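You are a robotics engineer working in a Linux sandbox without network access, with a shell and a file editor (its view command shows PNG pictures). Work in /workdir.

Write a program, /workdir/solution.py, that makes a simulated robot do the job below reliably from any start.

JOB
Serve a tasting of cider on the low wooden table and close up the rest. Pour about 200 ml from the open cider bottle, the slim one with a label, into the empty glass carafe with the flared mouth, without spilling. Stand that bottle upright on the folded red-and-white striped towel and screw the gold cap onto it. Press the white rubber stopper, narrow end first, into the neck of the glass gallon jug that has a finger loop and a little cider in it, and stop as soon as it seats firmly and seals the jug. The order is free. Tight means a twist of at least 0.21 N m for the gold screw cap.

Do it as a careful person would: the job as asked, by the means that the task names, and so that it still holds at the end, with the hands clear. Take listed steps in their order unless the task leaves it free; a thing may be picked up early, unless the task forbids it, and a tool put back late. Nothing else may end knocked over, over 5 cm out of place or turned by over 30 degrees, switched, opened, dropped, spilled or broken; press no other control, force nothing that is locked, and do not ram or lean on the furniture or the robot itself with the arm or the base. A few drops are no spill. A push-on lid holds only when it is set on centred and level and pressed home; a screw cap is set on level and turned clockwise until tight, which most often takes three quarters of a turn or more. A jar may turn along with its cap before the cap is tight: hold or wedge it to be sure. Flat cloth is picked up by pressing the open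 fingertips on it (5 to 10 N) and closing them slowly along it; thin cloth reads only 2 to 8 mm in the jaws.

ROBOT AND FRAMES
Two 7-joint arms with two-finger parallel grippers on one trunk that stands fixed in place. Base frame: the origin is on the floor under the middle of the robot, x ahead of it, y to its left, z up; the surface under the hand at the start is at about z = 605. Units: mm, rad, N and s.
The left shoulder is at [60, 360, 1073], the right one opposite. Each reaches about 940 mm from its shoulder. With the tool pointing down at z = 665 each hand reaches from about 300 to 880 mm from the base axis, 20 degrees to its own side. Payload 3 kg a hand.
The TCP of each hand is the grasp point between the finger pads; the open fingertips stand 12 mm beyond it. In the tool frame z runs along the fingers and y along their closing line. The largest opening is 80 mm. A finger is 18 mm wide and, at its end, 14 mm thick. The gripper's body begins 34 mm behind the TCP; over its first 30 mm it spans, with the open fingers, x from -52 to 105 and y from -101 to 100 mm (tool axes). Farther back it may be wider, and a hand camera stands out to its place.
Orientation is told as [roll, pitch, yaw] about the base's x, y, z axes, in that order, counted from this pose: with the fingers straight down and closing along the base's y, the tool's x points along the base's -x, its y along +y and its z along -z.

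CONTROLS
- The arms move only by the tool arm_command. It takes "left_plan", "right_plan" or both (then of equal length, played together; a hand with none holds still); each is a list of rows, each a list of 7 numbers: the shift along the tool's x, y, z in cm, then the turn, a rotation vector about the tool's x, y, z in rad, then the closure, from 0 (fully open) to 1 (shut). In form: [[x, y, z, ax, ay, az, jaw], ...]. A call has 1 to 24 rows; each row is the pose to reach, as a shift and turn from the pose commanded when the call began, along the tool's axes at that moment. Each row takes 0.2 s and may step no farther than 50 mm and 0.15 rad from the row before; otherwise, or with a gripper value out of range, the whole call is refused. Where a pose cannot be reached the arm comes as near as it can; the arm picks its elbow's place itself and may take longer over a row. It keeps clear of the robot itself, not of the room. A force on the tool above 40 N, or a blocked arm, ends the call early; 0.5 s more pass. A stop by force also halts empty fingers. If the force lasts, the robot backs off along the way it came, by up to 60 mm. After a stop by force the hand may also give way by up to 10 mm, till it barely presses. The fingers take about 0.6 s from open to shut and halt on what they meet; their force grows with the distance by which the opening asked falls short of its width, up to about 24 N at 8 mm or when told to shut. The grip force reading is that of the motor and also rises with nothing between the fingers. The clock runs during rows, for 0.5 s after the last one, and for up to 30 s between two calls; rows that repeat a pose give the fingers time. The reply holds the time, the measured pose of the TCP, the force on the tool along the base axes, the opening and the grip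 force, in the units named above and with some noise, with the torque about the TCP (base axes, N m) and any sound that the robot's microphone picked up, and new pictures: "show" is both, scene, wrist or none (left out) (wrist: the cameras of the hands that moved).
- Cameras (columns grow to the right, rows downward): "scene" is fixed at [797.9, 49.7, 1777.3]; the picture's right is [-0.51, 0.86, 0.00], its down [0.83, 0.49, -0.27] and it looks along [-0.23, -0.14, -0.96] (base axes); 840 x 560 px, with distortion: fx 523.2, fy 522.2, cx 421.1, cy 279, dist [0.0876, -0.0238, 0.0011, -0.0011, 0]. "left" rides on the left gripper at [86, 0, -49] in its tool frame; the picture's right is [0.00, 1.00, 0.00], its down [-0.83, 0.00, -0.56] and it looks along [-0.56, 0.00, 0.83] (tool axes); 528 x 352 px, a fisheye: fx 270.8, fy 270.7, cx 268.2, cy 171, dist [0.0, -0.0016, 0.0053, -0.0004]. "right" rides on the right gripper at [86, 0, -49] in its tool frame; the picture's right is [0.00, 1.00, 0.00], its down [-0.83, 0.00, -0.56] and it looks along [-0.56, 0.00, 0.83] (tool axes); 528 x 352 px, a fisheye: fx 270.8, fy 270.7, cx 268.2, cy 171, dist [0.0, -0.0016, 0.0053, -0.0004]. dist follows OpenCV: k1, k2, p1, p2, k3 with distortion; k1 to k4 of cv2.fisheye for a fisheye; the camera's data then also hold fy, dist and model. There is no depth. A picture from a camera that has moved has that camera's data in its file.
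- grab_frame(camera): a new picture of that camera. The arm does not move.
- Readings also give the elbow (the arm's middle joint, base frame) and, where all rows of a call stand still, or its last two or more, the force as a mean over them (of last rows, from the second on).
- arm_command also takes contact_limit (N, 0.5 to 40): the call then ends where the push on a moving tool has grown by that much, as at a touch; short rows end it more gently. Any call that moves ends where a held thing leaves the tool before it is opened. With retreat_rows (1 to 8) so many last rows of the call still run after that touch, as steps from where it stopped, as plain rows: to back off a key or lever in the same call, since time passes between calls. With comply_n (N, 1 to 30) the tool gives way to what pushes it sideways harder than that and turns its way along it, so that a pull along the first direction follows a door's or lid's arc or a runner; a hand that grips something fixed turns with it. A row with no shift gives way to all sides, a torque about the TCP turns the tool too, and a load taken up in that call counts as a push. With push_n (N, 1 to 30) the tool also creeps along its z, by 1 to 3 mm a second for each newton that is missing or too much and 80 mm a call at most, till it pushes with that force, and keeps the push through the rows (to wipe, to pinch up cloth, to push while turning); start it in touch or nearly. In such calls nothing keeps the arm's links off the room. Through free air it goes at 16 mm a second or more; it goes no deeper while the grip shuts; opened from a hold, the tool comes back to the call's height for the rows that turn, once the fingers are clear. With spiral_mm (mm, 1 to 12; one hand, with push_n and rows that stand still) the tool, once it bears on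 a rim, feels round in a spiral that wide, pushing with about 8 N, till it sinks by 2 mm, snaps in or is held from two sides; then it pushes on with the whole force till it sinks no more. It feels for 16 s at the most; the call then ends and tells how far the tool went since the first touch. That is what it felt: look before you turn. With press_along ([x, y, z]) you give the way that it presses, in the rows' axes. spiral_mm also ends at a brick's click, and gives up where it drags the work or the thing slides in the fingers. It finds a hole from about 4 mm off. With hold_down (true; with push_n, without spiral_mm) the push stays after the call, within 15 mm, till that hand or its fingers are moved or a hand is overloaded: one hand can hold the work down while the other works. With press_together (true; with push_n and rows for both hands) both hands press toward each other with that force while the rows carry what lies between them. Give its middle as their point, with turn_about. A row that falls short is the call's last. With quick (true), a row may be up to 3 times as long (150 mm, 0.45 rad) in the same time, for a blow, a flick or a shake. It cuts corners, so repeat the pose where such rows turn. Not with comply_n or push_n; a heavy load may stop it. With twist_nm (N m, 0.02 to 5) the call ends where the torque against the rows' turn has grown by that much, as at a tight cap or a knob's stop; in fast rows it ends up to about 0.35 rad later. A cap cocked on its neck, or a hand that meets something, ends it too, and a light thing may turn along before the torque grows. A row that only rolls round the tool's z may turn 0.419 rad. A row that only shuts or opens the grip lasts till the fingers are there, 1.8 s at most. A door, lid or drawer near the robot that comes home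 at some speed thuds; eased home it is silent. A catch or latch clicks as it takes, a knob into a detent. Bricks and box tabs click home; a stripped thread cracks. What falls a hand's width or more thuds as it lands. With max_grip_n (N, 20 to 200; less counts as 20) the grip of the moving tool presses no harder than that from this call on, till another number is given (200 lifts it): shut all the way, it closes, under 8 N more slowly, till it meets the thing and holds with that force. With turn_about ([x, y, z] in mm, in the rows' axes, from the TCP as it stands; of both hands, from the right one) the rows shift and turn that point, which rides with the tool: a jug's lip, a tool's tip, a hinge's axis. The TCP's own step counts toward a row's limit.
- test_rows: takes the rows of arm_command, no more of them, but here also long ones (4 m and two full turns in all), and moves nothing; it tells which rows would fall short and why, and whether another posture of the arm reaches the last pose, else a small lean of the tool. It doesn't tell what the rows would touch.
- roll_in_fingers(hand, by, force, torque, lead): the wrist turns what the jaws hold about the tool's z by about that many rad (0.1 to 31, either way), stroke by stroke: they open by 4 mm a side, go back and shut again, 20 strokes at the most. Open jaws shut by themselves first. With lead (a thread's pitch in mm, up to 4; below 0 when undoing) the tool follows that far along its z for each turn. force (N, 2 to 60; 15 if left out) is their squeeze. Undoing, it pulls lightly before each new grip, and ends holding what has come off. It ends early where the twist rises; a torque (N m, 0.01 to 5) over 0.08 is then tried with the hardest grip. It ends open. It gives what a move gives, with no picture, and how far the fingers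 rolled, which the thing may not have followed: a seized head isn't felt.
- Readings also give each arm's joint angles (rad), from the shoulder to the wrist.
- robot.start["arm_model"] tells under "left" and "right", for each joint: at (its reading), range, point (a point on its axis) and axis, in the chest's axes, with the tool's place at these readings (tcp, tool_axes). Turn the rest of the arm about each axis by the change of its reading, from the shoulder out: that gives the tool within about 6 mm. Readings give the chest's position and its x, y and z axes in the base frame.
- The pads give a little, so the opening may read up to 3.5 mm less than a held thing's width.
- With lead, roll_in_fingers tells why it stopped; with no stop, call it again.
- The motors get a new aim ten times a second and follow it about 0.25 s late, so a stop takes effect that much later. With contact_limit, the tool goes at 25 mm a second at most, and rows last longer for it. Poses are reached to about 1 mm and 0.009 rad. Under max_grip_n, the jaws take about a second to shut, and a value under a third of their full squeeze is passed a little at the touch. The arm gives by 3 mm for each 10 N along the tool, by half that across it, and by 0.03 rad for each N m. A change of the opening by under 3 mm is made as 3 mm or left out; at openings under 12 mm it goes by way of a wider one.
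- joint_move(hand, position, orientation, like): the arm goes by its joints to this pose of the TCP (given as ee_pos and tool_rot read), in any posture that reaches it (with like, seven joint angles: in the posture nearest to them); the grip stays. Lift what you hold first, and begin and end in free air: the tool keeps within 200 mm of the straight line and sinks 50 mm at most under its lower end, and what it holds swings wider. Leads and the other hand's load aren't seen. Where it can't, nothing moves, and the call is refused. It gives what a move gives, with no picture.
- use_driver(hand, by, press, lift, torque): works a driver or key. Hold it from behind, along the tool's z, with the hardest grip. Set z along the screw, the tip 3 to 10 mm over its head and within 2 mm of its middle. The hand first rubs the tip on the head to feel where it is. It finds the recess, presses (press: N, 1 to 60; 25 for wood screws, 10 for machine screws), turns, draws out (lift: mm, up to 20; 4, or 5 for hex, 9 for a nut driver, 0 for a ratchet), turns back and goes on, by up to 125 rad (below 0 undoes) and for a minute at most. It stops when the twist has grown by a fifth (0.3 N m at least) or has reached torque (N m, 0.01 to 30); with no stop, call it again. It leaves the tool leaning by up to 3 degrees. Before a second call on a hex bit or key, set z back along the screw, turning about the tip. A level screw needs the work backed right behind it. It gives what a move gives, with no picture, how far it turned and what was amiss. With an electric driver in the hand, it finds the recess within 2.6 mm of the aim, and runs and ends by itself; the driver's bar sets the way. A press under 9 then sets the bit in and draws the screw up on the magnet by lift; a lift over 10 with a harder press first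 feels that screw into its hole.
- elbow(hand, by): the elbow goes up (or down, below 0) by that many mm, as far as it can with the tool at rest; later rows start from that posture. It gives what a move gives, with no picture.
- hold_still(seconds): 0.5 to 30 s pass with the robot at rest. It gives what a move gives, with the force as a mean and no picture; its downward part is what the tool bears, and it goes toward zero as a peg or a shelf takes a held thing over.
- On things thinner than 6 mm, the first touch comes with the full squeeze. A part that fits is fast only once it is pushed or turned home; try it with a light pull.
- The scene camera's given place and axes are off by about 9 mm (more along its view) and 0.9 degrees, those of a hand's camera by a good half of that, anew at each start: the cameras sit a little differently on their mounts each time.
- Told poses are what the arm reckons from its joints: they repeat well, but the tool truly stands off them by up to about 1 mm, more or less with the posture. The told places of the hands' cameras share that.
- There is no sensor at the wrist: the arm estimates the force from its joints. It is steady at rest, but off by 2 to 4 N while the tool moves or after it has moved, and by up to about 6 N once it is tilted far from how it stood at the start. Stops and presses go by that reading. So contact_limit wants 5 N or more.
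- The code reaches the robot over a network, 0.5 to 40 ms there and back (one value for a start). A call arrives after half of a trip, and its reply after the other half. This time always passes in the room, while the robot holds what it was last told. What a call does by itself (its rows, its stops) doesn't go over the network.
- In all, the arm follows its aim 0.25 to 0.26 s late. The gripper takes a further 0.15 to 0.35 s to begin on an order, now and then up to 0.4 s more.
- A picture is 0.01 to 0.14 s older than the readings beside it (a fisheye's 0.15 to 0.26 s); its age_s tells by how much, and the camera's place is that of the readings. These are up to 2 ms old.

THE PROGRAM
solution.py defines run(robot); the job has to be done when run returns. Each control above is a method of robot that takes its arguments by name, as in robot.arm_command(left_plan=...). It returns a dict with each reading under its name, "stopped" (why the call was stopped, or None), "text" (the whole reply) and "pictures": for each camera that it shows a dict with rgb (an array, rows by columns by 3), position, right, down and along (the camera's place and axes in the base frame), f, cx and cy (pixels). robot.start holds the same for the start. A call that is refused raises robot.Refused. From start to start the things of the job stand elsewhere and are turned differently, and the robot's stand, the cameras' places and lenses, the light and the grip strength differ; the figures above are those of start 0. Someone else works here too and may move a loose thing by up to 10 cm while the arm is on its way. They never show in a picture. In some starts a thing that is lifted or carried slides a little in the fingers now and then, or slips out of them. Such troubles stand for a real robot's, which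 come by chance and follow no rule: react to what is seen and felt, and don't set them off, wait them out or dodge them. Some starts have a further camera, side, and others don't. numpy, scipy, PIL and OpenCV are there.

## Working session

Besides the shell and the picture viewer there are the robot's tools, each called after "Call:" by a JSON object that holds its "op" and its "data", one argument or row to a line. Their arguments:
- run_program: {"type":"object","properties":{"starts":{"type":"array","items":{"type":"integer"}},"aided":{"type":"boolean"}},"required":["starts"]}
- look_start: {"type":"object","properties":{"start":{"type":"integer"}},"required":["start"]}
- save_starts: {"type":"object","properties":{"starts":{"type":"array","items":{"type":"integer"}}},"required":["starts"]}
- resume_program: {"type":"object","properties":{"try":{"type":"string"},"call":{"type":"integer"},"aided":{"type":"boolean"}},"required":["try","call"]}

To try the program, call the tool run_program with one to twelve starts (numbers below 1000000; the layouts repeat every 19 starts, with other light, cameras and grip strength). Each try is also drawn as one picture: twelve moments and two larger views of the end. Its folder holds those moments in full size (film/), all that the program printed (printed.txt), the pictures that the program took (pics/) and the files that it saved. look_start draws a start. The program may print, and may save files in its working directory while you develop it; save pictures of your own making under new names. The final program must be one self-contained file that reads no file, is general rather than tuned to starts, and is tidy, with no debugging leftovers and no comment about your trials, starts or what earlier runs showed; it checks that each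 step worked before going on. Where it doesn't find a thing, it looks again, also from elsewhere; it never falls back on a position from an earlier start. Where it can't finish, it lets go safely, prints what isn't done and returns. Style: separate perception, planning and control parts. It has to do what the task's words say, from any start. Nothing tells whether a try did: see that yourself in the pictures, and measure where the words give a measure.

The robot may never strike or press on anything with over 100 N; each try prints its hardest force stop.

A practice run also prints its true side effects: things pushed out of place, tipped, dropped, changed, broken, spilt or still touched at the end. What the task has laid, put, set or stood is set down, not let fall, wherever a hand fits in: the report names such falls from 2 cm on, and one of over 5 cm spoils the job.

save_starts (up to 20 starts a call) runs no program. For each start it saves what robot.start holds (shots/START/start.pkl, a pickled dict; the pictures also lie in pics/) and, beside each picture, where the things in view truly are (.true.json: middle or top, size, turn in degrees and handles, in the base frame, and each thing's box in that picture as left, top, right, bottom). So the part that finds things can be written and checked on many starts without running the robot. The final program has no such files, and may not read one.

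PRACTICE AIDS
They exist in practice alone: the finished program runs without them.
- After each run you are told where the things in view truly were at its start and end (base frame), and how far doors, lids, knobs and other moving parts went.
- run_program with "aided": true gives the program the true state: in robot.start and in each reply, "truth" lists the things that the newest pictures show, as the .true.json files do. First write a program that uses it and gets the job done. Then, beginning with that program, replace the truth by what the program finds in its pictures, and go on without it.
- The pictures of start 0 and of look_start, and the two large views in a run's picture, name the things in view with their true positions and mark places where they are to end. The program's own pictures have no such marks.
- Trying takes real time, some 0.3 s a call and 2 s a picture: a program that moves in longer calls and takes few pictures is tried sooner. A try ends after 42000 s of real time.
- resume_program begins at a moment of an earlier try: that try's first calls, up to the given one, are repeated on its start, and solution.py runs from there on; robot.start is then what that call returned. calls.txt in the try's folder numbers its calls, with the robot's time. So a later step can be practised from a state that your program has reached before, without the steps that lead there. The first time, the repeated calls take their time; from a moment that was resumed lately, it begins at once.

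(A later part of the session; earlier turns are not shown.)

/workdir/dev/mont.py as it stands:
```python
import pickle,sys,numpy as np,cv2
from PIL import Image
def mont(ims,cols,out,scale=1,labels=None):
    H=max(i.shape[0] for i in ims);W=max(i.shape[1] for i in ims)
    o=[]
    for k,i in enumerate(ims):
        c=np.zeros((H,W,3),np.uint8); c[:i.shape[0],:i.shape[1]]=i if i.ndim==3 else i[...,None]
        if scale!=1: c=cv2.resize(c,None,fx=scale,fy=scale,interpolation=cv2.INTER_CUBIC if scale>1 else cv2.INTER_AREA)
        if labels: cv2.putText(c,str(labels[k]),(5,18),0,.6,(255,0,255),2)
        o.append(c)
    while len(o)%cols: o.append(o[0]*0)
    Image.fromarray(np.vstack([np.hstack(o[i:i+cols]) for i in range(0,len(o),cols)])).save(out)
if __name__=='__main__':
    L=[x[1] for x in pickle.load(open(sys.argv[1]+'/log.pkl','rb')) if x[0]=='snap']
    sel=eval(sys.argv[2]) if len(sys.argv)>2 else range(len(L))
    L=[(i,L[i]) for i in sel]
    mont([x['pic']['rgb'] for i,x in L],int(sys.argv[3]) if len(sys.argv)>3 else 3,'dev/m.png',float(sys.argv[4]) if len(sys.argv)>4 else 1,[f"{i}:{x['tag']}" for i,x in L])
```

```bash
cd /workdir && cat dev/mock.py; cat dev/lib.py; ls dev runs
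```

```text
# kinematic mock: python3 dev/mock.py first last [mode]
from lib import *
import lib,io,contextlib,traceback
PP={**pickle.load(open('dev/P0.pkl','rb')),**pickle.load(open('dev/P1.pkl','rb'))}
RAD=dict(bottle=37,carafe=49,jug=80,carboy=122,stopper=20,cap=16,towel=95)
WT=pickle.load(open('dev/wt.pkl','rb')); CUR=[0]
def okay(P,n,xy,gap=25):
    return xy[0]<870 and cv2.pointPolygonTest(WT[CUR[0]],tuple(xy),True)>min(RAD[n],60) and all(np.linalg.norm(xy-q)>RAD[n]+RAD[k]+gap for k,q in P.items() if k!=n)
class Robot:
    class Refused(Exception): pass
    def __init__(s,seed,mode):
        CUR[0]=seed%19; s.rng=rng=np.random.default_rng(seed); s.mode=mode; s.P={k:np.array(v,float) for k,v in PP[seed%19].items()}
        if 'j' in mode:
            for n in s.P:
                for _ in range(50):
                    xy=s.P[n]+rng.uniform(-60,60,2)
                    if n!='carboy' and okay(s.P,n,xy): s.P[n]=xy; break
        st=pickle.load(open(f'shots/{seed%19}/start.pkl','rb')); s.arms={h:Arm(st,h) for h in HANDS}
        s.q={h:np.array(st[h+'_joint angles']) for h in HANDS}; s.w={h:80. for h in HANDS}; s.held={}; s.t=0; s.done=set(); s.vol=0; s.z={n:605. for n in s.P}
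        s.worst={}; s.events=[]; s.press=0; s.mover=rng.choice(['bottle','carafe','jug','stopper','cap','towel']) if 'm' in mode else None; s.reach=rng.uniform(200,400); s.wet=None
        s.start=dict(s.read(),arm_model=st['arm_model'],**{'chest position':st['chest position']})
    def fk(s,h): p,R=s.arms[h].forward(s.q[h])[:2]; return p[0],R[0]
    def foot(s,h): p,R=s.fk(h); n,sl=s.held[h]; return p+R@GRIPS[n].stance(sl).foot
    def read(s,stopped=None,**k):
        r=dict(stopped=stopped,clock=s.t,**k)
        for h in HANDS:
            p,R=s.fk(h)
            with warnings.catch_warnings():
                warnings.simplefilter('ignore'); e=Rotation.from_matrix(R@TOOL_DOWN).as_euler('xyz')
            r.update({h+'_ee_pos':p,h+'_tool_rot':e,h+'_joint angles':s.q[h].copy(),h+'_grip_width':s.w[h],h+'_wrist_force':np.zeros(3)})
        return r
    def watch(s,h):
        if h in s.held:
            n=s.held[h][0]; f=s.foot(h); s.P[n]=f[:2].copy(); s.z[n]=f[2]
            if n=='bottle':
                t=np.degrees(np.arccos(np.clip(-s.fk(h)[1][2,0],-1,1))); s.vol=max(s.vol,min(s.vol+11,(t-79)*42))
                if t>76 and s.wet is None: s.wet=s.t
            if 's' in s.mode and n=='bottle' and f[2]>645 and s.rng.random()<.01: s.held[h][1][0]+=s.rng.uniform(8,22); s.events.append(('slide',round(s.t)))
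            if 'o' in s.mode and n!='bottle' and 625<f[2]<700 and s.rng.random()<.03: del s.held[h]; s.w[h]=0; s.z[n]=605.; s.P[n]+=s.rng.normal(size=2)*15; s.events.append(('out',n,round(s.t)))
        load=GRIPS[s.held[h][0]].stance(s.held[h][1]).balls(SHAPES[s.held[h][0]]) if h in s.held else NO_BALLS
        c,r=s.arms[h].balls(s.q[h],load); c=c[0]; hand=len(load)+HAND_BALLS; p=s.fk(h)[0]; gaps={}
        for n,xy in s.P.items():
            if s.z[n]>640 or n in [v[0] for k,v in s.held.items() if k==h] or (n=='towel'): continue
            g=np.min([gap_to_cylinder(c,*xy,a,605+b)-r for a,b in ENVELOPES[n]],0)
            near=np.linalg.norm(p[:2]-xy)<(62 if h=='left' else 15) or (h=='left' and n=='carafe' and s.fk(h)[1][2,0]>-.95)
            gaps[n]=g[hand:].min() if near else g.min()
        o=s.arms[OTHER[h]].body(s.q[OTHER[h]]); gaps['arm']=(np.linalg.norm(c[:,None]-o[:,:3],axis=-1)-r[:,None]-o[:,3]).min()
        gaps['table']=(c[len(load)+4:,2]-r[len(load)+4:]-605).min()+10
        for n,g in gaps.items():
            if g<s.worst.get((h,n),(2,))[0]: s.worst[h,n]=(round(g),round(s.t))
        n=s.mover
        if n and s.t>35 and s.z[n]==605 and n not in [v[0] for v in s.held.values()] and np.linalg.norm(p-at_height(s.P[n],700))<s.reach:
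            for _ in range(100):
                xy=s.P[n]+heading(s.rng.uniform(0,7))[:2]*s.rng.uniform(30,100); b=np.vstack([s.arms[k].body(s.q[k]) for k in HANDS])
                if okay(s.P,n,xy) and (gap_to_cylinder(b[:,:3],*xy,RAD[n],605+ENVELOPES[n][-1][1])-b[:,3]).min()>40: s.P[n]=xy; s.events.append(('moved',n,round(s.t))); break
            s.mover=None
    def touch(s,h):
        p,R=s.fk(h)
        if h in s.held:
            n=s.held[h][0]; f=s.foot(h); v={'cap':'bottle','stopper':'jug'}.get(n)
            if v and np.linalg.norm(f[:2]-s.P[v])<8: return f[2]<=605+SHAPES[v].height-10.5
            return f[2]<=floor_under(f,s.P)+.5
        return s.w[h]<5 and s.z['stopper']>800 and np.linalg.norm(p[:2]-s.P['stopper'])<15 and p[2]<944
    def arm_command(s,left_plan=None,right_plan=None,contact_limit=None,**k):
        h='left' if left_plan else 'right'; rows=np.array(left_plan or right_plan); p0,R0=s.fk(h); s.t+=.5; prev=np.zeros(6)
        assert len(rows)<=24
        for row in rows:
            assert np.linalg.norm(row[:3]-prev[:3])<=5.001 and np.linalg.norm(turn_vector(turn(prev[3:]).T@turn(row[3:6])))<=.1501,(row,prev); prev=row[:6]
            for _ in range(3): s.q[h]=np.clip(s.q[h]+s.arms[h].step_toward(s.q[h][None],p0+R0@row[:3]*10,R0@turn(row[3:6]))[0][0],s.arms[h].low-.3,s.arms[h].high)
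            s.t+=.2; s.watch(h)
            if contact_limit and s.touch(h): return s.read('touch')
        want=80*(1-rows[-1][6]); p,R=s.fk(h)
        if want<s.w[h]-1 and h not in s.held:
            s.w[h]=want; s.t+=.6
            for n in GRIPS:
                if np.linalg.norm(p+R@GRIPS[n].foot-at_height(s.P[n],s.z[n]))<12: s.held[h]=(n,np.zeros(3)); s.w[h]=GRIPS[n].width
        elif want>s.w[h]+1:
            s.w[h]=want; s.t+=.6
            if h in s.held: n=s.held.pop(h)[0]; s.z[n]=round(s.z[n]) if s.z[n]>612 else 605.
        if h=='right' and s.touch(h) and h not in s.held:
            s.press+=1
            if s.press>3: s.done.add('stopper'); return s.read(heard='snap')
        return s.read()
    def joint_move(s,hand,position,orientation,like):
        q0=s.q[hand]
        for a in np.linspace(0,1,7)[1:]: s.q[hand]=q0+(np.array(like)-q0)*a; s.t+=.28; s.watch(hand)
        return s.read()
    def hold_still(s,seconds): s.t+=seconds+.5; return s.read()
    def roll_in_fingers(s,hand,by,**k):
        s.t+=27; s.held.pop(hand); s.w[hand]=40; s.done.add('cap'); return s.read('the twist rose to the torque asked',**{'fingers rolled':4.5})
class V:
    def __init__(s,eye): s.eye=eye; s.picture=s.balls=None
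W=[None]
def view(self,hand): p,R=self.rig.pose(hand); W[0].t+=.1; return V(p+R@CAMERA_PLACE)
Workcell.view=view
def survey(self):
    self.rig.go("right", [(mirrored(ASIDE, "right"), TOOL_DOWN)], within=10, speed=200)
    for h in HANDS: self.sweep(h,SURVEY)
    self.places={k:v.copy() for k,v in W[0].P.items()}; self.worktop=WT[CUR[0]]
Workcell.survey=survey
def find(views,name,area,things):
    xy=W[0].P[name]; ok=area[0]-2<=xy[0]<=area[1]+2 and area[2]-2<=xy[1]<=area[3]+2
    return Sighting(xy.copy() if ok else np.array(area[::2]),float(ok),len(views))
lib.find=find
lib.refined=lambda views,shape,xy,*a:Sighting(min(W[0].P.values(),key=lambda q:np.linalg.norm(q-xy)).copy(),1,1)
lib.crossed_bearings=lambda views,shape,xy,z:find(views,[k for k,v in MOUTHS.items() if v is shape][0],area_around(xy,9),0)
lib.closure_slide=lambda v,n:np.zeros(3)
lib.bottle_slide=lambda v,p,R,k:W[0].held['left'][1][0]
lib.carafe_walls=lambda v,c:W[0].vol
lib.cider_in_carafe=lambda a,b:a-b
_pw=plan_watch
_tu=Pour.take_up_positions
def tu(self):
    r=_tu(self); p,R=self.rig.pose('right'); e=p+R@CAMERA_PLACE; d=e[:2]-self.carafe
    W[0].events.append(f"yaw {np.degrees(self.yaw):.0f} way {self.way:.0f} off {(np.degrees(np.arctan2(d[1],d[0])-self.yaw)+180)%360-180:.0f} d {np.linalg.norm(d):.0f} z {e[2]-605:.0f}"); return r
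Pour.take_up_positions=tu
if __name__=='__main__':
  mode=sys.argv[3] if len(sys.argv)>3 else ''
  for seed in (range(int(sys.argv[1]),int(sys.argv[2]))):
    r=W[0]=Robot(seed,mode); out=io.StringIO(); t=time.time()
    with contextlib.redirect_stdout(out):
        try: run(r)
        except Exception: traceback.print_exc(file=out)
    ok=r.done=={'cap','stopper'} and 180<r.vol<235 and np.linalg.norm(r.P['bottle']-r.P['towel'])<25 and not r.held
    txt=[l.replace('Starting afresh: ','>') for l in out.getvalue().split('\n') if l and not l.startswith('The carafe')]
    print(seed,'OK ' if ok else 'BAD',f't {r.t:.0f} wet {r.t-(r.wet or r.t):.0f} cpu {time.time()-t:.0f}',r.events,r.worst or '',*txt,flush=True)
import sys,glob,pickle,json,time,os
sys.path.insert(0,'/workdir/dev'); os.chdir('/workdir')
for _f in sorted(glob.glob('/workdir/src/[a-z]_*.py')): exec(compile(open(_f).read(),_f,'exec'))
from mont import mont
np.set_printoptions(precision=2,suppress=True,linewidth=200)
RUNS={s:(f'004_start{s}' if s in(2,4) else f'005_start{s}' if s<14 else f'006_start{s}') for s in range(19)}
def load(run): return [x[1] for x in pickle.load(open(f'runs/{run}/log.pkl','rb')) if x[0]=='snap']
START=pickle.load(open('shots/16/start.pkl','rb')); ARMS={h:Arm(START,h) for h in HANDS}
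def truth(s):
    T={}
    for c in('scene','left','right'):
        for t in json.load(open(f'shots/{s}/pics/000_{c}.true.json'))['things']: T[t['name']]=np.array(t['centre'][:2])
    return dict(bottle=T['dry cider bottle'],carafe=T['carafe'],jug=T['gallon jug with bung'],towel=T['folded tea towel'])
def blockers(x):
    st=x['state']; h=x['cam']; out=[]
    for k in HANDS:
        X,r=ARMS[k].balls(np.array(st[k+'_joint angles'])); b=np.c_[X[0],r]; out.append(b[len(TOOL_BALLS):] if k==h else b)
    R=Rotation.from_euler('xyz',st[h+'_tool_rot']).as_matrix()@TOOL_DOWN
    return np.vstack(out+[placed(finger_balls(st[h+'_grip_width']),np.array(st[h+'_ee_pos']),R)])
CAL=pickle.load(open('dev/cal.pkl','rb')) if os.path.exists('dev/cal.pkl') else {}
def mkview(x,s): return View(x['pic'],*CAL[s,x['cam']],blockers(x))
def views(s): return [mkview(x,s) for x in load(RUNS[s]) if x['tag'].startswith('sv')]
SHORT={'dry cider bottle':'bottle','folded tea towel':'towel','gallon jug with bung':'jug','gold screw cap':'cap','rubber bung':'stopper','receiving carboy':'carboy'}
def tr(x): return {SHORT.get(t['name'],t['name']):t for t in x['truth'] or []}
def pose(x,h='left'): st=x['state']; return np.array(st[h+'_ee_pos']),Rotation.from_euler('xyz',st[h+'_tool_rot']).as_matrix()@TOOL_DOWN
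def xview(x,extra=NO_BALLS): return View(x['pic'],*x['cal'],np.vstack([blockers(x),extra]))
def draw(v,sh,foot,fr=np.eye(3),K=2,im=None,col=(255,0,255)):
    P,N,W=sh.outline(((v.eye-foot)@fr)[None]); P=P[0]@fr.T+foot; px=v.project(P)
    if im is None: im=cv2.resize(v.picture['rgb'],None,fx=K,fy=K,interpolation=cv2.INTER_CUBIC)
    for p,w,s in zip(px,W[0],v.shows(P,px)):
        if w>0 and np.abs(p).max()<1e4: cv2.circle(im,tuple(np.round((p+.5)*K-.5).astype(int)),1,col if s else (0,0,255),-1)
    return im
def label(im,t): im=np.ascontiguousarray(im); cv2.putText(im,t,(5,18),0,.6,(255,255,0),2); return im
dev:
P0.pkl
P0_old.pkl
P1.pkl
P1_old.pkl
acc.pkl
base.py
cal.pkl
calib.py
cam.py
det.pkl
det.py
dry.py
exp1.py
exp2.py
exp3.py
exp4.py
exp5.py
exp6.py
exp_common.py
fing.pkl
fing.py
flow.npy
hook.py
kin.py
lib.py
m.png
m2.png
mk2.sh
mock.py
mont.py
own.pkl
plan0.py
runs
scene0.png
scene1.png
scene2.png
scene3.png
scene4.png
sheet.py
shots
side.pkl
solution_019.py
src_019
st.sh
stick.py
t1.py
t10.py
t11.py
t12.py
t13.py
t14.py
t15.py
t2.py
t3.py
t4.py
t5.py
t6.py
t7.py
t8.py
t9.py
towel.pkl
u1.py
u2.py
u3.py
u4.py
u5.py
u5b.py
u6.py
u7.py
u8.py
u9.py
v1.py
v2.py
v3.py
v4.py
v5.py
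v6.py
v7.py
v8.py
v9.py
w1.py
w2.py
wt.pkl
x1.py
x2.py
x3.py
x4.py
y1.py
y2.py
y3.py
y4.py
y5.py
y6.py
y7.py
y8.py
y9.py

runs:
002_start1
003_start2
003_start4
004_start2
004_start4
005_start0
005_start1
005_start10
005_start11
005_start12
005_start13
005_start3
005_start5
005_start6
005_start7
005_start8
005_start9
006_start14
006_start15
006_start16
006_start17
006_start18
007_start16
008_start16
009_start16
010_start16
011_start16
012_start16
013_start16
014_start16
015_start16
016_start16
017_start16
018_start100
018_start101
018_start102
018_start103
019_start104
019_start105
019_start106
019_start107
019_start108
019_start109
019_start110
019_start111
019_start112
019_start113
019_start114
019_start115
020_start106
021_start106
022_start106
023_start106
```

```bash
cd /workdir && cat dev/y5.py; cat dev/stick.py; for r in 020 021 022 023; do echo == $r; cut -c1-200 runs/${r}_start106/printed.txt | head -40; done
```

```text
exec(open('dev/lib.py').read())
def st(x): p,R=pose(x); h=GRIPS['bottle'].stance(); return Stance(p+R@h.foot,R@h.axis)
S=pickle.load(open('dev/side.pkl','rb'))
print(np.array([slide_by_cider(xview(x),st(x))-x['true'] for x in S if ('check_aim' in x['tag'] or 'measure' in x['tag']) and x['tilt']>50]).round())
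print(np.array([slide_by_outline(xview(x),st(x))-x['true'] for x in S if 'review<stand' in x['tag']]).round())
out=[]
for s in range(104,116):
    row=[]
    for x in load(f'019_start{s}'):
        n=x['gripped'].get('right')
        if x['cam']=='right' and n and n in tr(x):
            t=tr(x)[n]; p,R=pose(x,'right'); rel=R.T@(np.array(t['centre'])-p); true=rel[2]+SHAPES[n].height/2-GRIPS[n].foot[2]
            if t['tilt']<4 and R[2,2]<-.99: row.append(f"{n[0]}{slide_of_closure(xview(x),n)-true:.0f}"+(f'({true:.0f})' if abs(true)>2.5 else ''))
    print(s,*row)
import numpy as np
def run(robot):
    def show(tag, r):
        g = robot.grab_frame(camera="left")
        b = [(t['centre'], t['tilt']) for t in g.get('truth') or [] if 'bottle' in t['name']]
        print(tag, r['clock'], r['left_ee_pos'], r['left_grip_width'], r['left_grip_force'], r['left_wrist_force'], r['left_ft_torque'], r['stopped'], r.get('heard'), b, flush=True)
    def mv(tag, d, jaw=0, n=5, **k):
        show(tag, robot.arm_command(left_plan=[[*(np.array(d)*i/n).tolist(), jaw] for i in range(1,n+1)], **k))
    def rest(t): show('rest', robot.hold_still(seconds=t))
    Z=[0,0,0,0,0,0]
    rest(0.5)
    exec(MODE)
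== 020
start 323.6 [714.2, 236.2, 754.0] 72.1 30.1 [-2.3, 2.5, -6.2] [-0.21, -0.53, 0.25] None None [([714.0, 233.0, 762.0], 0, [621.0, 902.0])]
clock: 325.1
left_ee_pos: [714.8, 236.3, 753.8]
left_tool_rot: [-1.274, -1.571, -0.297]
left_wrist_force: [0.5, 2.9, -2.6]
left_mean force: [-1.02, 2.8, -3.7]
left_ft_torque: [-0.24, -0.59, 0.29]
left_grip_width: 79.6
left_grip_force: 0.1
left_joint angles: [-0.033, 1.251, -0.148, 1.295, 1.583, 1.731, -2.546]
left_elbow: [385.1, 383.1, 1095.2]
right_ee_pos: [557.3, -344.2, 1123.9]
right_tool_rot: [-0.005, -0.014, 1.376]
right_wrist_force: [1.3, 1.6, 0.7]
right_mean force: [1.34, 1.66, 0.64]
right_ft_torque: [-0.08, 0.18, 0.02]
right_grip_width: 79.4
right_grip_force: 0.0
right_joint angles: [0.255, -0.195, -0.211, 2.149, -0.031, 1.175, -1.318]
right_elbow: [81.9, -372.0, 1399.1]
left joints allow a turn about the tool's z of: [1.047, -4.538]
chest position: [-0.0, -0.1, 1073.1]
chest axes: [[1.0, 0.0, -0.0001], [0.0, 1.0, 0.0], [0.0001, 0.0, 1.0]]
open 325.1 [714.8, 236.3, 753.8] 79.6 0.1 [0.5, 2.9, -2.6] [-0.24, -0.59, 0.29] None None [([711.0, 233.0, 762.0], 0, [622.0, 902.0])]
rest 326.7 [714.7, 236.3, 753.8] 79.6 0.2 [0.6, 3.1, -1.9] [-0.21, -0.6, 0.28] None None [([711.0, 233.0, 762.0], 0, [622.0, 902.0])]
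clock: 328.3
left_ee_pos: [713.3, 248.5, 753.8]
left_tool_rot: [-2.557, -1.564, 0.983]
left_wrist_force: [-1.7, -1.2, -1.7]
left_ft_torque: [-0.43, -0.63, 0.08]
left_grip_width: 80.0
left_grip_force: 0.1
left_joint angles: [-0.052, 1.258, -0.15, 1.285, 1.569, 1.752, -2.543]
left_elbow: [385.2, 389.1, 1092.0]
right_ee_pos: [557.2, -344.3, 1123.9]
right_tool_rot: [-0.005, -0.014, 1.376]
right_wrist_force: [1.3, 1.6, 0.6]
right_ft_torque: [-0.08, 0.19, 0.0]
right_grip_width: 79.4
right_grip_force: 0.0
== 021
rest 323.6 [714.2, 236.2, 754.1] 72.1 30.1 [-2.3, 2.5, -6.2] [-0.21, -0.53, 0.25] None None [([714.0, 233.0, 762.0], 0)]
open 325.1 [714.8, 236.3, 753.9] 79.6 0.2 [0.5, 2.9, -2.6] [-0.24, -0.59, 0.29] None None [([711.0, 233.0, 762.0], 0)]
rest 331.7 [714.5, 236.3, 753.9] 79.6 0.0 [-0.7, 2.8, -1.7] [-0.23, -0.62, 0.31] None None [([711.0, 233.0, 762.0], 0)]
down 333.3 [713.3, 236.8, 747.6] 80.0 0.0 [-1.5, 5.9, 0.8] [-0.27, -0.54, 0.15] None None [([711.0, 234.0, 760.0], 0)]
up 334.9 [714.5, 236.7, 754.3] 80.0 0.0 [-0.4, 4.4, -3.0] [-0.51, -0.59, 0.1] None None [([711.0, 234.0, 761.0], 0)]
back 336.4 [714.1, 245.9, 754.3] 80.0 0.2 [-1.4, 1.6, -1.4] [-0.29, -0.61, 0.17] None None [([711.0, 234.0, 758.0], 0)]
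back 338.1 [714.1, 256.4, 753.9] 80.0 0.0 [-1.1, 2.0, -1.1] [-0.28, -0.58, 0.08] None None [([711.0, 234.0, 758.0], 0)]
== 022
rest 311.4 [512.3, 135.3, 736.0] 72.1 30.1 [-2.8, 3.2, 0.4] [-0.04, -0.33, 0.03] None None [([514.0, 132.0, 745.0], 0)]
open 312.9 [512.2, 135.4, 735.9] 80.0 0.0 [-2.5, 2.9, -1.0] [-0.23, -0.48, 0.04] None None [([514.0, 132.0, 745.0], 0)]
rest 314.0 [512.3, 135.4, 736.0] 80.0 0.2 [-2.3, 3.0, -1.1] [-0.24, -0.49, 0.02] None None [([514.0, 132.0, 745.0], 0)]
up 315.6 [512.6, 135.5, 739.8] 80.0 0.1 [-2.0, 2.8, -2.7] [-0.26, -0.64, 0.02] None None [([514.0, 132.0, 745.0], 0)]
down 317.2 [512.4, 135.5, 735.9] 80.0 0.1 [-1.7, 2.5, -0.7] [-0.14, -0.54, 0.1] None None [([514.0, 132.0, 745.0], 0)]
shut 318.8 [512.2, 135.4, 736.0] 72.1 30.1 [-4.0, 4.0, 0.3] [-0.08, -0.56, 0.1] None None [([514.0, 132.0, 745.0], 0)]
open 320.1 [512.2, 135.4, 736.0] 80.0 0.0 [-2.0, 2.5, -0.5] [-0.08, -0.57, 0.09] None None [([514.0, 132.0, 745.0], 0)]
up 321.7 [512.5, 135.2, 739.9] 80.0 0.0 [-2.3, 3.3, -2.0] [-0.32, -0.64, 0.03] None None [([514.0, 132.0, 745.0], 0)]
down 323.3 [512.3, 135.3, 736.2] 80.0 0.1 [-2.3, 3.1, -0.2] [-0.15, -0.56, 0.11] None None [([514.0, 132.0, 745.0], 0)]
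shut 325.4 [512.2, 135.2, 736.4] 72.1 30.3 [-4.5, 4.6, 0.5] [-0.14, -0.6, 0.11] None None [([514.0, 132.0, 745.0], 0)]
lift 326.9 [512.2, 135.2, 766.3] 72.1 30.7 [-2.9, 2.6, -11.2] [-0.19, -0.68, 0.1] None None [([514.0, 132.0, 775.0], 0)]
rest 330.5 [512.1, 135.1, 766.0] 72.1 30.0 [-2.9, 2.6, -11.2] [-0.18, -0.69, 0.1] None None [([514.0, 132.0, 775.0], 0)]
lower 334.1 [513.2, 135.1, 736.3] 72.1 29.4 [-3.0, 3.1, -7.0] [-0.05, -0.45, 0.11] None None [([515.0, 132.0, 745.0], 0)]
open 335.6 [512.2, 135.0, 736.2] 80.0 0.1 [-2.6, 2.9, 0.6] [-0.04, -0.5, 0.12] None None [([514.0, 132.0, 745.0], 0)]
back 337.2 [507.6, 143.7, 736.0] 80.0 0.1 [-2.1, 3.0, -0.3] [-0.05, -0.73, 0.06] None None [([514.0, 132.0, 745.0], 0)]
== 023
rest 323.6 [714.2, 236.2, 754.1] 72.1 30.1 [-2.3, 2.5, -6.2] [-0.21, -0.53, 0.25] None None [([714.0, 233.0, 762.0], 0)]
open 325.1 [714.8, 236.3, 753.9] 79.6 0.2 [0.5, 2.9, -2.6] [-0.24, -0.59, 0.29] None None [([711.0, 233.0, 762.0], 0)]
shut 326.7 [713.0, 236.4, 753.8] 72.2 29.8 [-3.9, 3.1, -1.5] [-0.31, -0.59, 0.24] None None [([713.0, 233.0, 762.0], 0)]
open 328.1 [713.6, 236.3, 754.1] 80.0 0.1 [-1.2, 4.3, -0.9] [-0.3, -0.58, 0.2] None None [([712.0, 233.0, 761.0], 0)]
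rest 329.2 [713.6, 236.3, 754.1] 80.0 0.2 [-1.4, 4.2, -1.1] [-0.3, -0.59, 0.19] None None [([712.0, 233.0, 761.0], 0)]
backdown 330.8 [713.5, 241.0, 750.0] 80.0 0.0 [-1.2, 1.7, -0.7] [-0.29, -0.62, 0.17] None None [([712.0, 233.0, 758.0], 0)]
backdown 332.3 [714.0, 246.0, 745.6] 80.0 0.1 [-0.7, 2.5, -0.5] [-0.18, -0.62, 0.16] None None [([712.0, 233.0, 758.0], 0)]
backdown 333.9 [713.6, 251.5, 741.7] 80.0 0.1 [-1.9, 2.2, -0.7] [-0.29, -0.56, 0.26] None None [([712.0, 233.0, 758.0], 0)]
back 335.5 [714.1, 261.1, 741.6] 80.0 0.0 [-1.7, 2.0, -0.7] [-0.16, -0.66, 0.13] None None [([712.0, 233.0, 758.0], 0)]
```

```bash
cd /workdir && cut -c1-260 runs/019_start115/printed.txt; cat dev/y1.py dev/y2.py
```

```text
[   6.1 #4] TRUE bottle None -> [569. -49. 745.] tilt 0 [605.0, 885.0] tcp [ 580.  324. 1092.] [ 400. -480. 1150.] view<settled_view<sweep<survey
[   6.1 #4] TRUE carafe None -> [734. -54. 730.] tilt 0 [605.0, 855.0] tcp [ 580.  324. 1092.] [ 400. -480. 1150.] view<settled_view<sweep<survey
[   6.1 #4] TRUE towel None -> [737. 258. 613.] tilt 0 [605.0, 622.0] tcp [ 580.  324. 1092.] [ 400. -480. 1150.] view<settled_view<sweep<survey
[   6.1 #4] TRUE jug None -> [ 441. -334.  757.] tilt 0 [605.0, 910.0] tcp [ 580.  324. 1092.] [ 400. -480. 1150.] view<settled_view<sweep<survey
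[  50.2 #33] survey {'carboy': [968.8, -119.5], 'jug': [442.5, -335.2], 'carafe': [733.8, -54.8], 'bottle': [570.0, -49.8], 'towel': [734.0, 252.0], 'stopper': [430.0, -132.5], 'cap': [450.0, 30.0]} cpu 23.2
[  76.1 #38] TRUE stopper None -> [ 430. -130.  622.] tilt 0 [605.0, 638.0] tcp [ 557.  345. 1124.] [ 430. -133. 1000.] view<review<take_closure<stopper_jug
[  76.1 #38] TRUE cap None -> [450.  30. 613.] tilt 0 [605.0, 621.0] tcp [ 557.  345. 1124.] [ 430. -133. 1000.] view<review<take_closure<stopper_jug
[  79.5 #42] confirm ('stopper', array([ 432. , -125.5]), np.float32(1.02)) cpu 0.0
[  82.6 #45] confirm ('stopper', array([ 437.  , -123.39]), np.float32(1.02)) cpu 0.0
[  89.3 #50] take_hold ('stopper', True, 39.6, 33.9, array([ 430. , -131.3,  632.6])) cpu 0.0
[  91.3 #51] arm_command glide<go<lift<take_closure<stopper_jug STOP stopped in row 6 (right hand): the held thing left the tool; the commanded pose is now the HEARD None [ 557.   345.2 1123.9] [ 430.2 -131.1  682.8] {}
[  91.3 #51] !! take_closure the right hand met something on its way
[  91.3 #51] !! stopper_jug the right hand met something on its way
Starting afresh: the right hand met something on its way.
Starting afresh: the stopper slipped out of the fingers.
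[  96.3 #53] plan_lookout (459, np.float64(0.0)) cpu 0.2
[ 102.4 #58] TRUE stopper [ 430. -130.  622.] -> [ 409. -108.  624.] tilt 86 [595.0, 652.0] tcp [ 557.  345. 1124.] [ 581. -258.  946.] view<settled_view<locate<regroup
[ 102.4 #58] TRUE carboy None -> [ 967. -118.  819.] tilt 0 [605.0, 1033.0] tcp [ 557.  345. 1124.] [ 581. -258.  946.] view<settled_view<locate<regroup
[ 102.4 #58] locate ('stopper', array([ 402.7, -101.1])) cpu 0.2
[ 109.3 #66] confirm ('stopper', array([ 404.7, -106.6]), np.float32(1.0)) cpu 0.0
[ 112.3 #69] confirm ('stopper', array([ 403.77, -102.67]), np.float32(0.95)) cpu 0.0
[ 118.3 #73] take_hold ('stopper', True, 40.0, 34.1, array([ 408.8, -107.3,  633.4])) cpu 0.0
[ 120.0 #74] take_closure  cpu 0.8
[ 120.0 #75] TRUE hold stopper [4.8 1.9 9.4] tilt 81 z [643.0, 702.0]
[ 120.0 #75] closure_slide ('stopper', array([ -3.75,   9.25, -50.14])) cpu 0.1
[ 123.3 #77] closure_slide ('stopper', array([-7.5 , -2.25, 20.72])) cpu 0.2
[ 129.3 #82] TRUE hold stopper [ 1.3  0.1 10.4] tilt 61 z [936.0, 1000.0]
[ 138.3 #88] crossed_bearings (array([ 441.2 , -333.94]), np.float64(1.54)) cpu 0.0
[ 138.3 #89] closure_slide ('stopper', array([ 1.75, -3.62, 23.06])) cpu 0.1
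[ 143.4 #93] arm_command glide<set_on_mouth<stopper_jug STOP stopped in row 9 (right hand): the force on the tool changed by as much as was asked; the  HEARD None [ 557.   345.2 1123.9] [ 440.4 -336.5  935.9] {}
[ 160.5 #95] TRUE jug [ 441. -334.  757.] -> [ 438. -335.  759.] tilt 1 [604.0, 914.0] tcp [ 557.  345. 1124.] [ 435. -337.  936.] view<check_hold<check_hold<set_on_mouth<stopper_jug
[ 160.5 #95] closure_slide ('stopper', array([ 0.38, -3.25, 25.74])) cpu 0.1
[ 160.5 #95] !! set_on_mouth the stopper did not find the mouth of the jug
[ 160.5 #95] !! stopper_jug the stopper did not find the mouth of the jug
Starting afresh: the stopper did not find the mouth of the jug.
[ 160.5 #96] closure_slide ('stopper', array([ 0.63, -3.  , 27.07])) cpu 0.2
[ 160.5 #96] take_closure  cpu 0.0
[ 160.5 #97] closure_slide ('stopper', array([ 0.63, -3.  , 27.07])) cpu 0.1
[ 162.5 #99] TRUE jug [ 438. -335.  759.] -> [ 441. -335.  757.] tilt 0 [605.0, 910.0] tcp [ 557.  345. 1124.] [ 432. -337.  996.] view<check_hold<check_hold<find_rim<set_on_mouth
[ 162.5 #99] closure_slide ('stopper', array([ 0.75, -3.12, 22.39])) cpu 0.2
[ 171.4 #107] TRUE hold stopper [-2.6 -0.2 11. ] tilt 58 z [942.0, 1005.0]
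[ 175.8 #110] TRUE hold stopper [-6.6  0.2 11.1] tilt 60 z [943.0, 1005.0]
[ 180.3 #113] crossed_bearings (array([ 439.65, -334.05]), np.float64(1.5)) cpu 0.0
[ 180.3 #114] closure_slide ('stopper', array([ -2.75,  14.25, -36.43])) cpu 0.1
[ 189.4 #121] closure_slide ('stopper', array([ -4.88,  16.25, -36.43])) cpu 0.1
[ 189.4 #121] !! set_on_mouth the stopper went past the mouth of the jug
[ 189.4 #121] !! stopper_jug the stopper went past the mouth of the jug
Starting afresh: the stopper went past the mouth of the jug.
[ 189.4 #122] closure_slide ('stopper', array([ -4.62,  16.  , -36.43])) cpu 0.1
[ 189.4 #122] plan_lookout (578, np.float64(0.0)) cpu 0.2
[ 195.8 #126] plan_lookout (583, np.float64(0.0)) cpu 0.2
[ 200.9 #130] plan_lookout (617, np.float64(11.180973811262907)) cpu 0.2
[ 206.5 #134] TRUE hold stopper [-12.4   0.1  13.4] tilt 85 z [1093.0, 1147.0]
[ 206.5 #134] locate ('jug', array([ 441.25, -335.5 ])) cpu 0.9
[ 206.5 #134] take_closure  cpu 0.0
[ 206.5 #135] closure_slide ('stopper', array([ -3.  ,  11.25, -37.77])) cpu 0.1
[ 206.5 #136] closure_slide ('stopper', array([ -2.  ,  10.25, -37.77])) cpu 0.1
[ 221.1 #147] TRUE hold stopper [-14.9   0.1  14.1] tilt 128 z [942.0, 1004.0]
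[ 221.1 #147] crossed_bearings (array([ 440.26, -335.64]), np.float64(2.26)) cpu 0.0
[ 221.1 #148] closure_slide ('stopper', array([ -8.  ,  14.12, -37.77])) cpu 0.1
[ 225.0 #150] arm_command glide<set_on_mouth<stopper_jug STOP stopped in row 11 (right hand): the force on the tool changed by as much as was asked; the HEARD None [ 557.   345.2 1123.9] [ 440.1 -333.8  951. ] {}
[ 228.8 #151] arm_command set_on_mouth<stopper_jug STOP stopped in row 5 (right hand): it sank and bears again, or is held from two sides; the com HEARD None [ 557.1  345.2 1123.9] [ 441.4 -347.3  942.6] {}
[ 228.8 #152] TRUE hold stopper [-16.1   0.1  10.2] tilt 99 z [897.0, 953.0]
[ 228.8 #152] closure_slide ('stopper', array([ -6.25, -10.38,  17.38])) cpu 0.1
[ 228.8 #152] !! set_on_mouth the stopper did not find the mouth of the jug
[ 228.8 #152] !! stopper_jug the stopper did not find the mouth of the jug
Starting afresh: the stopper did not find the mouth of the jug.
[ 228.8 #153] closure_slide ('stopper', array([ -5.  , -11.38,  14.04])) cpu 0.1
[ 228.8 #153] take_closure  cpu 0.0
[ 228.8 #154] closure_slide ('stopper', array([ -5.  , -11.38,  14.04])) cpu 0.1
[ 230.2 #156] closure_slide ('stopper', array([ -6.5 , -10.38,  17.38])) cpu 0.1
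[ 244.9 #167] crossed_bearings (array([ 441.06, -334.09]), np.float64(1.52)) cpu 0.0
[ 244.9 #168] closure_slide ('stopper', array([-9.75, -7.12, 18.72])) cpu 0.1
[ 248.8 #171] arm_command glide<set_on_mouth<stopper_jug STOP stopped in row 7 (right hand): the force on the tool changed by as much as was asked; the  HEARD None [ 557.   345.2 1123.9] [ 443.3 -326.2  931.4] {}
[ 265.9 #173] TRUE jug [ 441. -335.  757.] -> [ 440. -337.  759.] tilt 1 [605.0, 913.0] tcp [ 557.  345. 1124.] [ 445. -328.  928.] view<check_hold<check_hold<set_on_mouth<stopper_jug
[ 265.9 #173] closure_slide ('stopper', array([-18.  ,  -1.25,  31.42])) cpu 0.1
[ 265.9 #173] !! set_on_mouth the stopper did not find the mouth of the jug
[ 265.9 #173] !! stopper_jug the stopper did not find the mouth of the jug
Starting afresh: the stopper did not find the mouth of the jug.
Not done: sealing the jug, as the stopper did not find the mouth of the jug.
[ 265.9 #174] closure_slide ('stopper', array([-18.  ,  -1.5 ,  30.75])) cpu 0.1
[ 277.4 #181] TRUE jug [ 440. -337.  759.] -> [ 441. -335.  757.] tilt 0 [605.0, 910.0] tcp [ 557.  345. 1124.] [ 605. -274. 1000.] view<check_hold<check_hold<put_closure_down<empty_hands
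[ 277.4 #181] TRUE hold stopper [-19.8   0.3   9.2] tilt 49 z [961.0, 1020.0]
[ 277.4 #181] closure_slide ('stopper', array([-18.5 ,  -4.75,  26.07])) cpu 0.1
[ 280.5 #182] arm_command glide<go<put_closure_down<empty_hands STOP stopped in row 12 (right hand): the force on the tool passed its limit at 90 N (the readin HEARD None [ 556.9  346.4 1122.3] [ 569.8 -285.1  724.5] {}
[ 280.5 #182] !! empty_hands the right hand met something on its way
Starting afresh: the right hand met something on its way.
[ 280.5 #183] TRUE jug [ 441. -335.  757.] -> [ 247. -347.  721.] tilt 29 [539.0, 904.0] tcp [ 557.  346. 1122.] [ 570. -285.  724.] view<check_hold<check_hold<regroup
[ 280.5 #183] TRUE hold stopper [-17.4  -1.7  10.8] tilt 28 z [695.0, 748.0]
[ 280.5 #183] closure_slide ('stopper', array([-17.25,  -5.75,  26.07])) cpu 0.1
[ 289.3 #187] joint_move swing<enter<put_closure_down<empty_hands STOP stopped (right hand): the held thing left the tool; the commanded pose is now the measured HEARD thud [ 556.   344.7 1124.3] [ 659.9 -211.5 1019.5] {}
[ 289.3 #187] !! empty_hands the right arm met something on its way
Starting afresh: the right arm met something on its way.
[ 291.0 #188] arm_command grip<let_go<check_hold<check_hold<regroup STOP  HEARD thud [ 556.   344.7 1124.3] [ 659.9 -211.7 1019.5] {}
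Starting afresh: the stopper slipped out of the fingers.
[ 291.0 #188] plan_lookout (517, np.float64(0.0)) cpu 0.2
[ 296.2 #193] plan_lookout (525, np.float64(13.577332361326139)) cpu 0.2
[ 304.8 #200] plan_lookout (511, np.float64(34.60485424306902)) cpu 0.2
[ 315.7 #208] TRUE stopper [ 588. -294.  721.] -> [ 822. -161.  622.] tilt 0 [605.0, 638.0] tcp [ 556.  345. 1124.] [ 782. -168.  978.] view<settled_view<locate<regroup
[ 316.5 #209] plan_lookout (484, np.float64(95.27233452199229)) cpu 0.2
[ 320.9 #213] locate ('stopper', array([ 825., -160.])) cpu 1.1
[ 320.9 #213] empty_hands  cpu 0.0
[ 326.9 #216] plan_pour (30, array([12.65]), array([0.47])) cpu 0.5
[ 334.6 #223] confirm ('bottle', array([569.  , -50.75]), np.float64(0.9)) cpu 0.0
[ 338.5 #227] confirm ('bottle', array([568. , -54.5]), np.float64(0.94)) cpu 0.0
[ 341.8 #231] confirm ('bottle', array([568.75, -50.  ]), np.float64(0.97)) cpu 0.0
[ 348.5 #234] take_hold ('bottle', True, 72.4, 34.7, array([568.9, -45.6, 734.2])) cpu 0.0
[ 348.5 #235] TRUE hold bottle [-10.8   0.1   3.4] tilt 0 z [605.0, 885.0]
[ 348.5 #235] take_bottle  cpu 2.4
[ 348.5 #235] plan_pour (4, array([12.67]), array([0.47])) cpu 0.1
[ 348.5 #235] plan_lookout (107, np.float64(-3.3333333333333335)) cpu 1.3
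[ 348.5 #235] plan_lookout (105, np.float64(-3.3333333333333335)) cpu 0.9
[ 348.5 #235] plan_lookout (98, np.float64(-3.3333333333333335)) cpu 0.9
[ 348.5 #235] plan_lookout (84, np.float64(-3.3333333333333335)) cpu 0.8
[ 359.2 #240] seems_moved stopper cpu 0.0
[ 359.2 #240] !! serve the stopper did not stay in place
Starting afresh: the stopper did not stay in place.
[ 361.9 #242] plan_lookout (395, np.float64(62.961347380610235)) cpu 0.2
[ 365.8 #246] locate ('stopper', array([ 822.5, -152.5])) cpu 0.3
[ 365.8 #246] take_bottle  cpu 0.0
[ 370.3 #249] plan_pour (4, array([12.67]), array([0.47])) cpu 0.1
[ 370.3 #249] plan_lookout (106, np.float64(-3.3333333333333335)) cpu 1.3
[ 370.3 #249] plan_lookout (105, np.float64(-3.3333333333333335)) cpu 0.8
[ 370.3 #249] plan_lookout (98, np.float64(-3.3333333333333335)) cpu 0.9
[ 370.3 #249] plan_lookout (84, np.float64(-3.3333333333333335)) cpu 1.0
[ 381.2 #254] confirm ('carafe', array([734.25, -54.75]), np.float64(0.65)) cpu 0.0
[ 381.2 #255] bottle_slide 0.0 cpu 0.0
[ 386.3 #260] confirm ('carafe', array([734.  , -55.25]), np.float64(0.86)) cpu 0.0
[ 386.3 #261] bottle_slide 0.0 cpu 0.0
[ 391.7 #264] TRUE hold bottle [-5.7  0.5  3.3] tilt 55 z [692.0, 939.0]
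[ 391.7 #264] confirm ('carafe', array([734.25, -55.  ]), np.float64(0.78)) cpu 0.0
[ 391.7 #265] bottle_slide 0.0 cpu 0.0
[ 394.4 #268] confirm ('carafe', array([734.5, -54.5]), np.float64(0.78)) cpu 0.0
[ 394.4 #269] bottle_slide 0.0 cpu 0.0
[ 394.4 #269] cider_in_carafe (0.0, np.float64(64.1)) cpu 0.0
[ 411.6 #278] cider_in_carafe (0.0, np.float64(64.0)) cpu 0.0
The carafe holds about 200 ml.
[ 415.4 #280] serve  cpu 5.0
[ 415.4 #281] take_bottle  cpu 0.0
[ 421.4 #286] plan_standing (75, array([20.77]), array([0.46])) cpu 0.2
[ 431.2 #290] arm_command glide<lower_bottle<stand_for_capping<cap_bottle STOP stopped in row 6 (left hand): the force on the tool changed by as much as was asked; the c HEARD None [558.7 133.9 739.1] [ 557.4 -345.5 1123.7] {}
[ 431.2 #291] lower_bottle  cpu 0.0
[ 434.7 #294] take_hold ('bottle', True, 72.0, 33.2, array([558.2, 133.9, 735.4])) cpu 0.0
[ 434.7 #295] TRUE hold bottle [-9.6  0.1  3.5] tilt 0 z [605.0, 885.0]
[ 434.7 #295] stand_for_capping  cpu 1.0
[ 442.9 #302] seems_moved stopper cpu 0.0
[ 442.9 #302] !! take_closure the stopper did not stay in place
[ 442.9 #302] !! cap_bottle the stopper did not stay in place
Starting afresh: the stopper did not stay in place.
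[ 445.3 #304] plan_lookout (427, np.float64(65.5757100460671)) cpu 0.2
[ 449.7 #308] locate ('stopper', array([ 825. , -152.5])) cpu 0.2
[ 449.7 #308] take_bottle  cpu 0.0
[ 449.7 #308] stand_for_capping  cpu 0.4
[ 459.4 #316] confirm ('cap', array([452.,  32.]), np.float32(1.0)) cpu 0.0
[ 463.2 #319] confirm ('cap', array([452.5,  32. ]), np.float32(1.02)) cpu 0.0
[ 469.5 #324] take_hold ('cap', True, 31.7, 33.9, array([451.3,  30. , 619.9])) cpu 0.0
[ 471.2 #325] take_closure  cpu 0.5
[ 471.2 #326] TRUE hold cap [ 0.  -0.4  6.5] tilt 0 z [655.0, 671.0]
[ 471.2 #326] closure_slide ('cap', array([-0.5 ,  1.62,  0.  ])) cpu 0.1
[ 474.7 #328] closure_slide ('cap', array([-0.75,  1.88,  0.  ])) cpu 0.1
[ 482.9 #335] crossed_bearings (array([558.79, 130.34]), np.float64(1.77)) cpu 0.0
[ 482.9 #336] closure_slide ('cap', array([-0.13,  1.25,  1.34])) cpu 0.1
[ 488.2 #339] arm_command glide<set_on_mouth<cap_bottle STOP stopped in row 4 (right hand): the force on the tool changed by as much as was asked; the  HEARD None [557.3 133.7 735.4] [558.6 130.6 890. ] {}
[ 488.2 #340] closure_slide ('cap', array([-0.63,  1.5 ,  1.34])) cpu 0.1
[ 488.2 #340] set_on_mouth  cpu 1.1
[ 516.9 #341] roll_in_fingers screw_tight<cap_bottle STOP the twist at the wrist rose to the torque asked for HEARD None [557.4 133.4 735.3] [558.2 130.6 887.5] {'fingers rolled': 4.712, 'strokes': 4}
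[ 518.4 #342] screw_tight  cpu 0.0
[ 518.4 #342] cap_bottle  cpu 2.0
[ 518.4 #343] TRUE cap [559. 131. 883.] -> [559. 131. 880.] tilt 0 [872.0, 888.0] tcp [557. 134. 735.] [559. 131. 888.] view<check_hold<regroup
[ 518.4 #343] take_bottle  cpu 0.0
[ 523.1 #347] plan_standing (7, array([25.02]), array([0.51])) cpu 0.0
[ 525.1 #348] arm_command glide<go<lift<carry_bottle<stand_on_towel STOP stopped in row 6 (left hand): the force on the tool passed its limit at 40 N (the readings HEARD None [558.7 134.  781.1] [ 556.9 -345.2 1124. ] {}
[ 525.1 #348] !! stand_on_towel the left hand met something on its way
Starting afresh: the left hand met something on its way.
[ 525.1 #349] TRUE hold bottle [36.1 -0.4  2.9] tilt 0 z [605.0, 885.0]
[ 525.1 #349] take_bottle  cpu 0.0
[ 526.1 #351] plan_standing (7, array([24.94]), array([0.51])) cpu 0.0
[ 529.3 #353] TRUE towel [737. 258. 613.] -> [786. 290. 613.] tilt 0 [605.0, 622.0] tcp [732. 257. 802.] [ 557. -345. 1124.] view<check_hold<carry_bottle<stand_on_towel
[ 529.3 #353] TRUE cap [559. 131. 880.] -> [733. 254. 901.] tilt 1 [893.0, 909.0] tcp [732. 257. 802.] [ 557. -345. 1124.] view<check_hold<carry_bottle<stand_on_towel
[ 532.5 #356] arm_command glide<lower_bottle<stand_on_towel STOP stopped in row 7 (left hand): the force on the tool changed by as much as was asked; the c HEARD None [732.8 257.9 794.8] [ 557.  -345.1 1124. ] {}
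[ 532.5 #357] TRUE cap [733. 254. 901.] -> [734. 253. 894.] tilt 1 [886.0, 903.0] tcp [733. 258. 795.] [ 557. -345. 1124.] view<check_hold<lower_bottle<stand_on_towel
[ 532.5 #357] lower_bottle  cpu 0.0
[ 543.8 #364] TRUE bottle [733. 255. 759.] -> [732. 258. 758.] tilt 0 [618.0, 898.0] tcp [ 557.  346. 1123.] [ 557. -345. 1124.] view<review<stand_on_towel
[ 543.8 #364] TRUE cap [734. 253. 894.] -> [732. 258. 893.] tilt 0 [885.0, 901.0] tcp [ 557.  346. 1123.] [ 557. -345. 1124.] view<review<stand_on_towel
[ 543.8 #365] seems_moved towel cpu 0.1
[ 543.8 #365] !! stand_on_towel the towel did not stay in place
Starting afresh: the towel did not stay in place.
[ 543.8 #365] plan_lookout (180, np.float64(45.64319246859226)) cpu 0.2
[ 551.0 #370] plan_lookout (141, np.float64(136.718570580102)) cpu 0.2
[ 557.9 #376] locate ('towel', array([782., 292.])) cpu 0.5
[ 565.7 #381] plan_standing (56, array([19.]), array([0.49])) cpu 0.6
[ 571.6 #387] confirm ('bottle', array([729.5 , 257.25]), np.float64(0.7)) cpu 0.0
[ 575.4 #391] confirm ('bottle', array([730., 257.]), np.float64(0.81)) cpu 0.0
[ 578.6 #395] confirm ('bottle', array([731.75, 257.75]), np.float64(0.72)) cpu 0.0
[ 584.9 #398] take_hold ('bottle', True, 72.4, 34.0, array([730.9, 262. , 751.6])) cpu 0.0
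[ 584.9 #399] TRUE hold bottle [-6.4 -0.5  4. ] tilt 0 z [618.0, 898.0]
[ 584.9 #399] take_bottle  cpu 2.3
[ 585.9 #401] plan_standing (7, array([17.74]), array([0.53])) cpu 0.1
[ 590.2 #404] TRUE cap [732. 258. 893.] -> [783. 293. 944.] tilt 1 [935.0, 952.0] tcp [779. 295. 802.] [ 558. -344. 1124.] view<check_hold<carry_bottle<stand_on_towel
[ 597.5 #408] arm_command glide<lower_bottle<stand_on_towel STOP stopped in row 8 (left hand): the force on the tool changed by as much as was asked; the c HEARD None [778.3 295.5 753.2] [ 557.6 -344.  1123.5] {}
[ 597.5 #409] TRUE cap [783. 293. 944.] -> [781. 292. 896.] tilt 1 [888.0, 904.0] tcp [778. 296. 753.] [ 558. -344. 1124.] view<check_hold<lower_bottle<stand_on_towel
[ 597.5 #409] lower_bottle  cpu 0.0
[ 609.8 #417] TRUE bottle [781. 293. 760.] -> [779. 295. 758.] tilt 0 [618.0, 898.0] tcp [ 557.  346. 1124.] [ 557. -344. 1124.] view<review<stand_on_towel
[ 609.8 #417] TRUE cap [781. 292. 896.] -> [779. 295. 893.] tilt 0 [885.0, 901.0] tcp [ 557.  346. 1124.] [ 557. -344. 1124.] view<review<stand_on_towel
[ 609.8 #418] confirm ('bottle', array([778.75, 293.5 ]), np.float64(1.01)) cpu 0.0
[ 609.8 #418] confirm ('towel', array([786., 284.]), np.float32(0.52)) cpu 0.0
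[ 609.8 #418] stand_on_towel  cpu 3.4
[ 609.8 #418] empty_hands  cpu 0.0
[ 609.8 #418] END
exec(open('dev/lib.py').read())
L=load(sys.argv[1]); a,b=int(sys.argv[2]),int(sys.argv[3])
for x in L:
    if a<=x['n']<=b:
        st=x['state']; print(x['n'],x['cam'],x['tag'],round(st['clock'],1),'L',st['left_ee_pos'],st['left_grip_width'],st['left_grip_force'],st['left_wrist_force'],'R',st['right_ee_pos'],st['right_grip_width'],st['right_wrist_force'])
exec(open('dev/lib.py').read())
L=load(sys.argv[1]); ns=[int(a) for a in sys.argv[2:]]
ims=[label(x['pic']['rgb'].copy(),f"{x['n']} {x['cam']}") for x in L if x['n'] in ns]
while len(ims)%3: ims.append(ims[0]*0)
cv2.imwrite('pics/y2.png',np.vstack([np.hstack(ims[i:i+3]) for i in range(0,len(ims),3)])[...,::-1])
```

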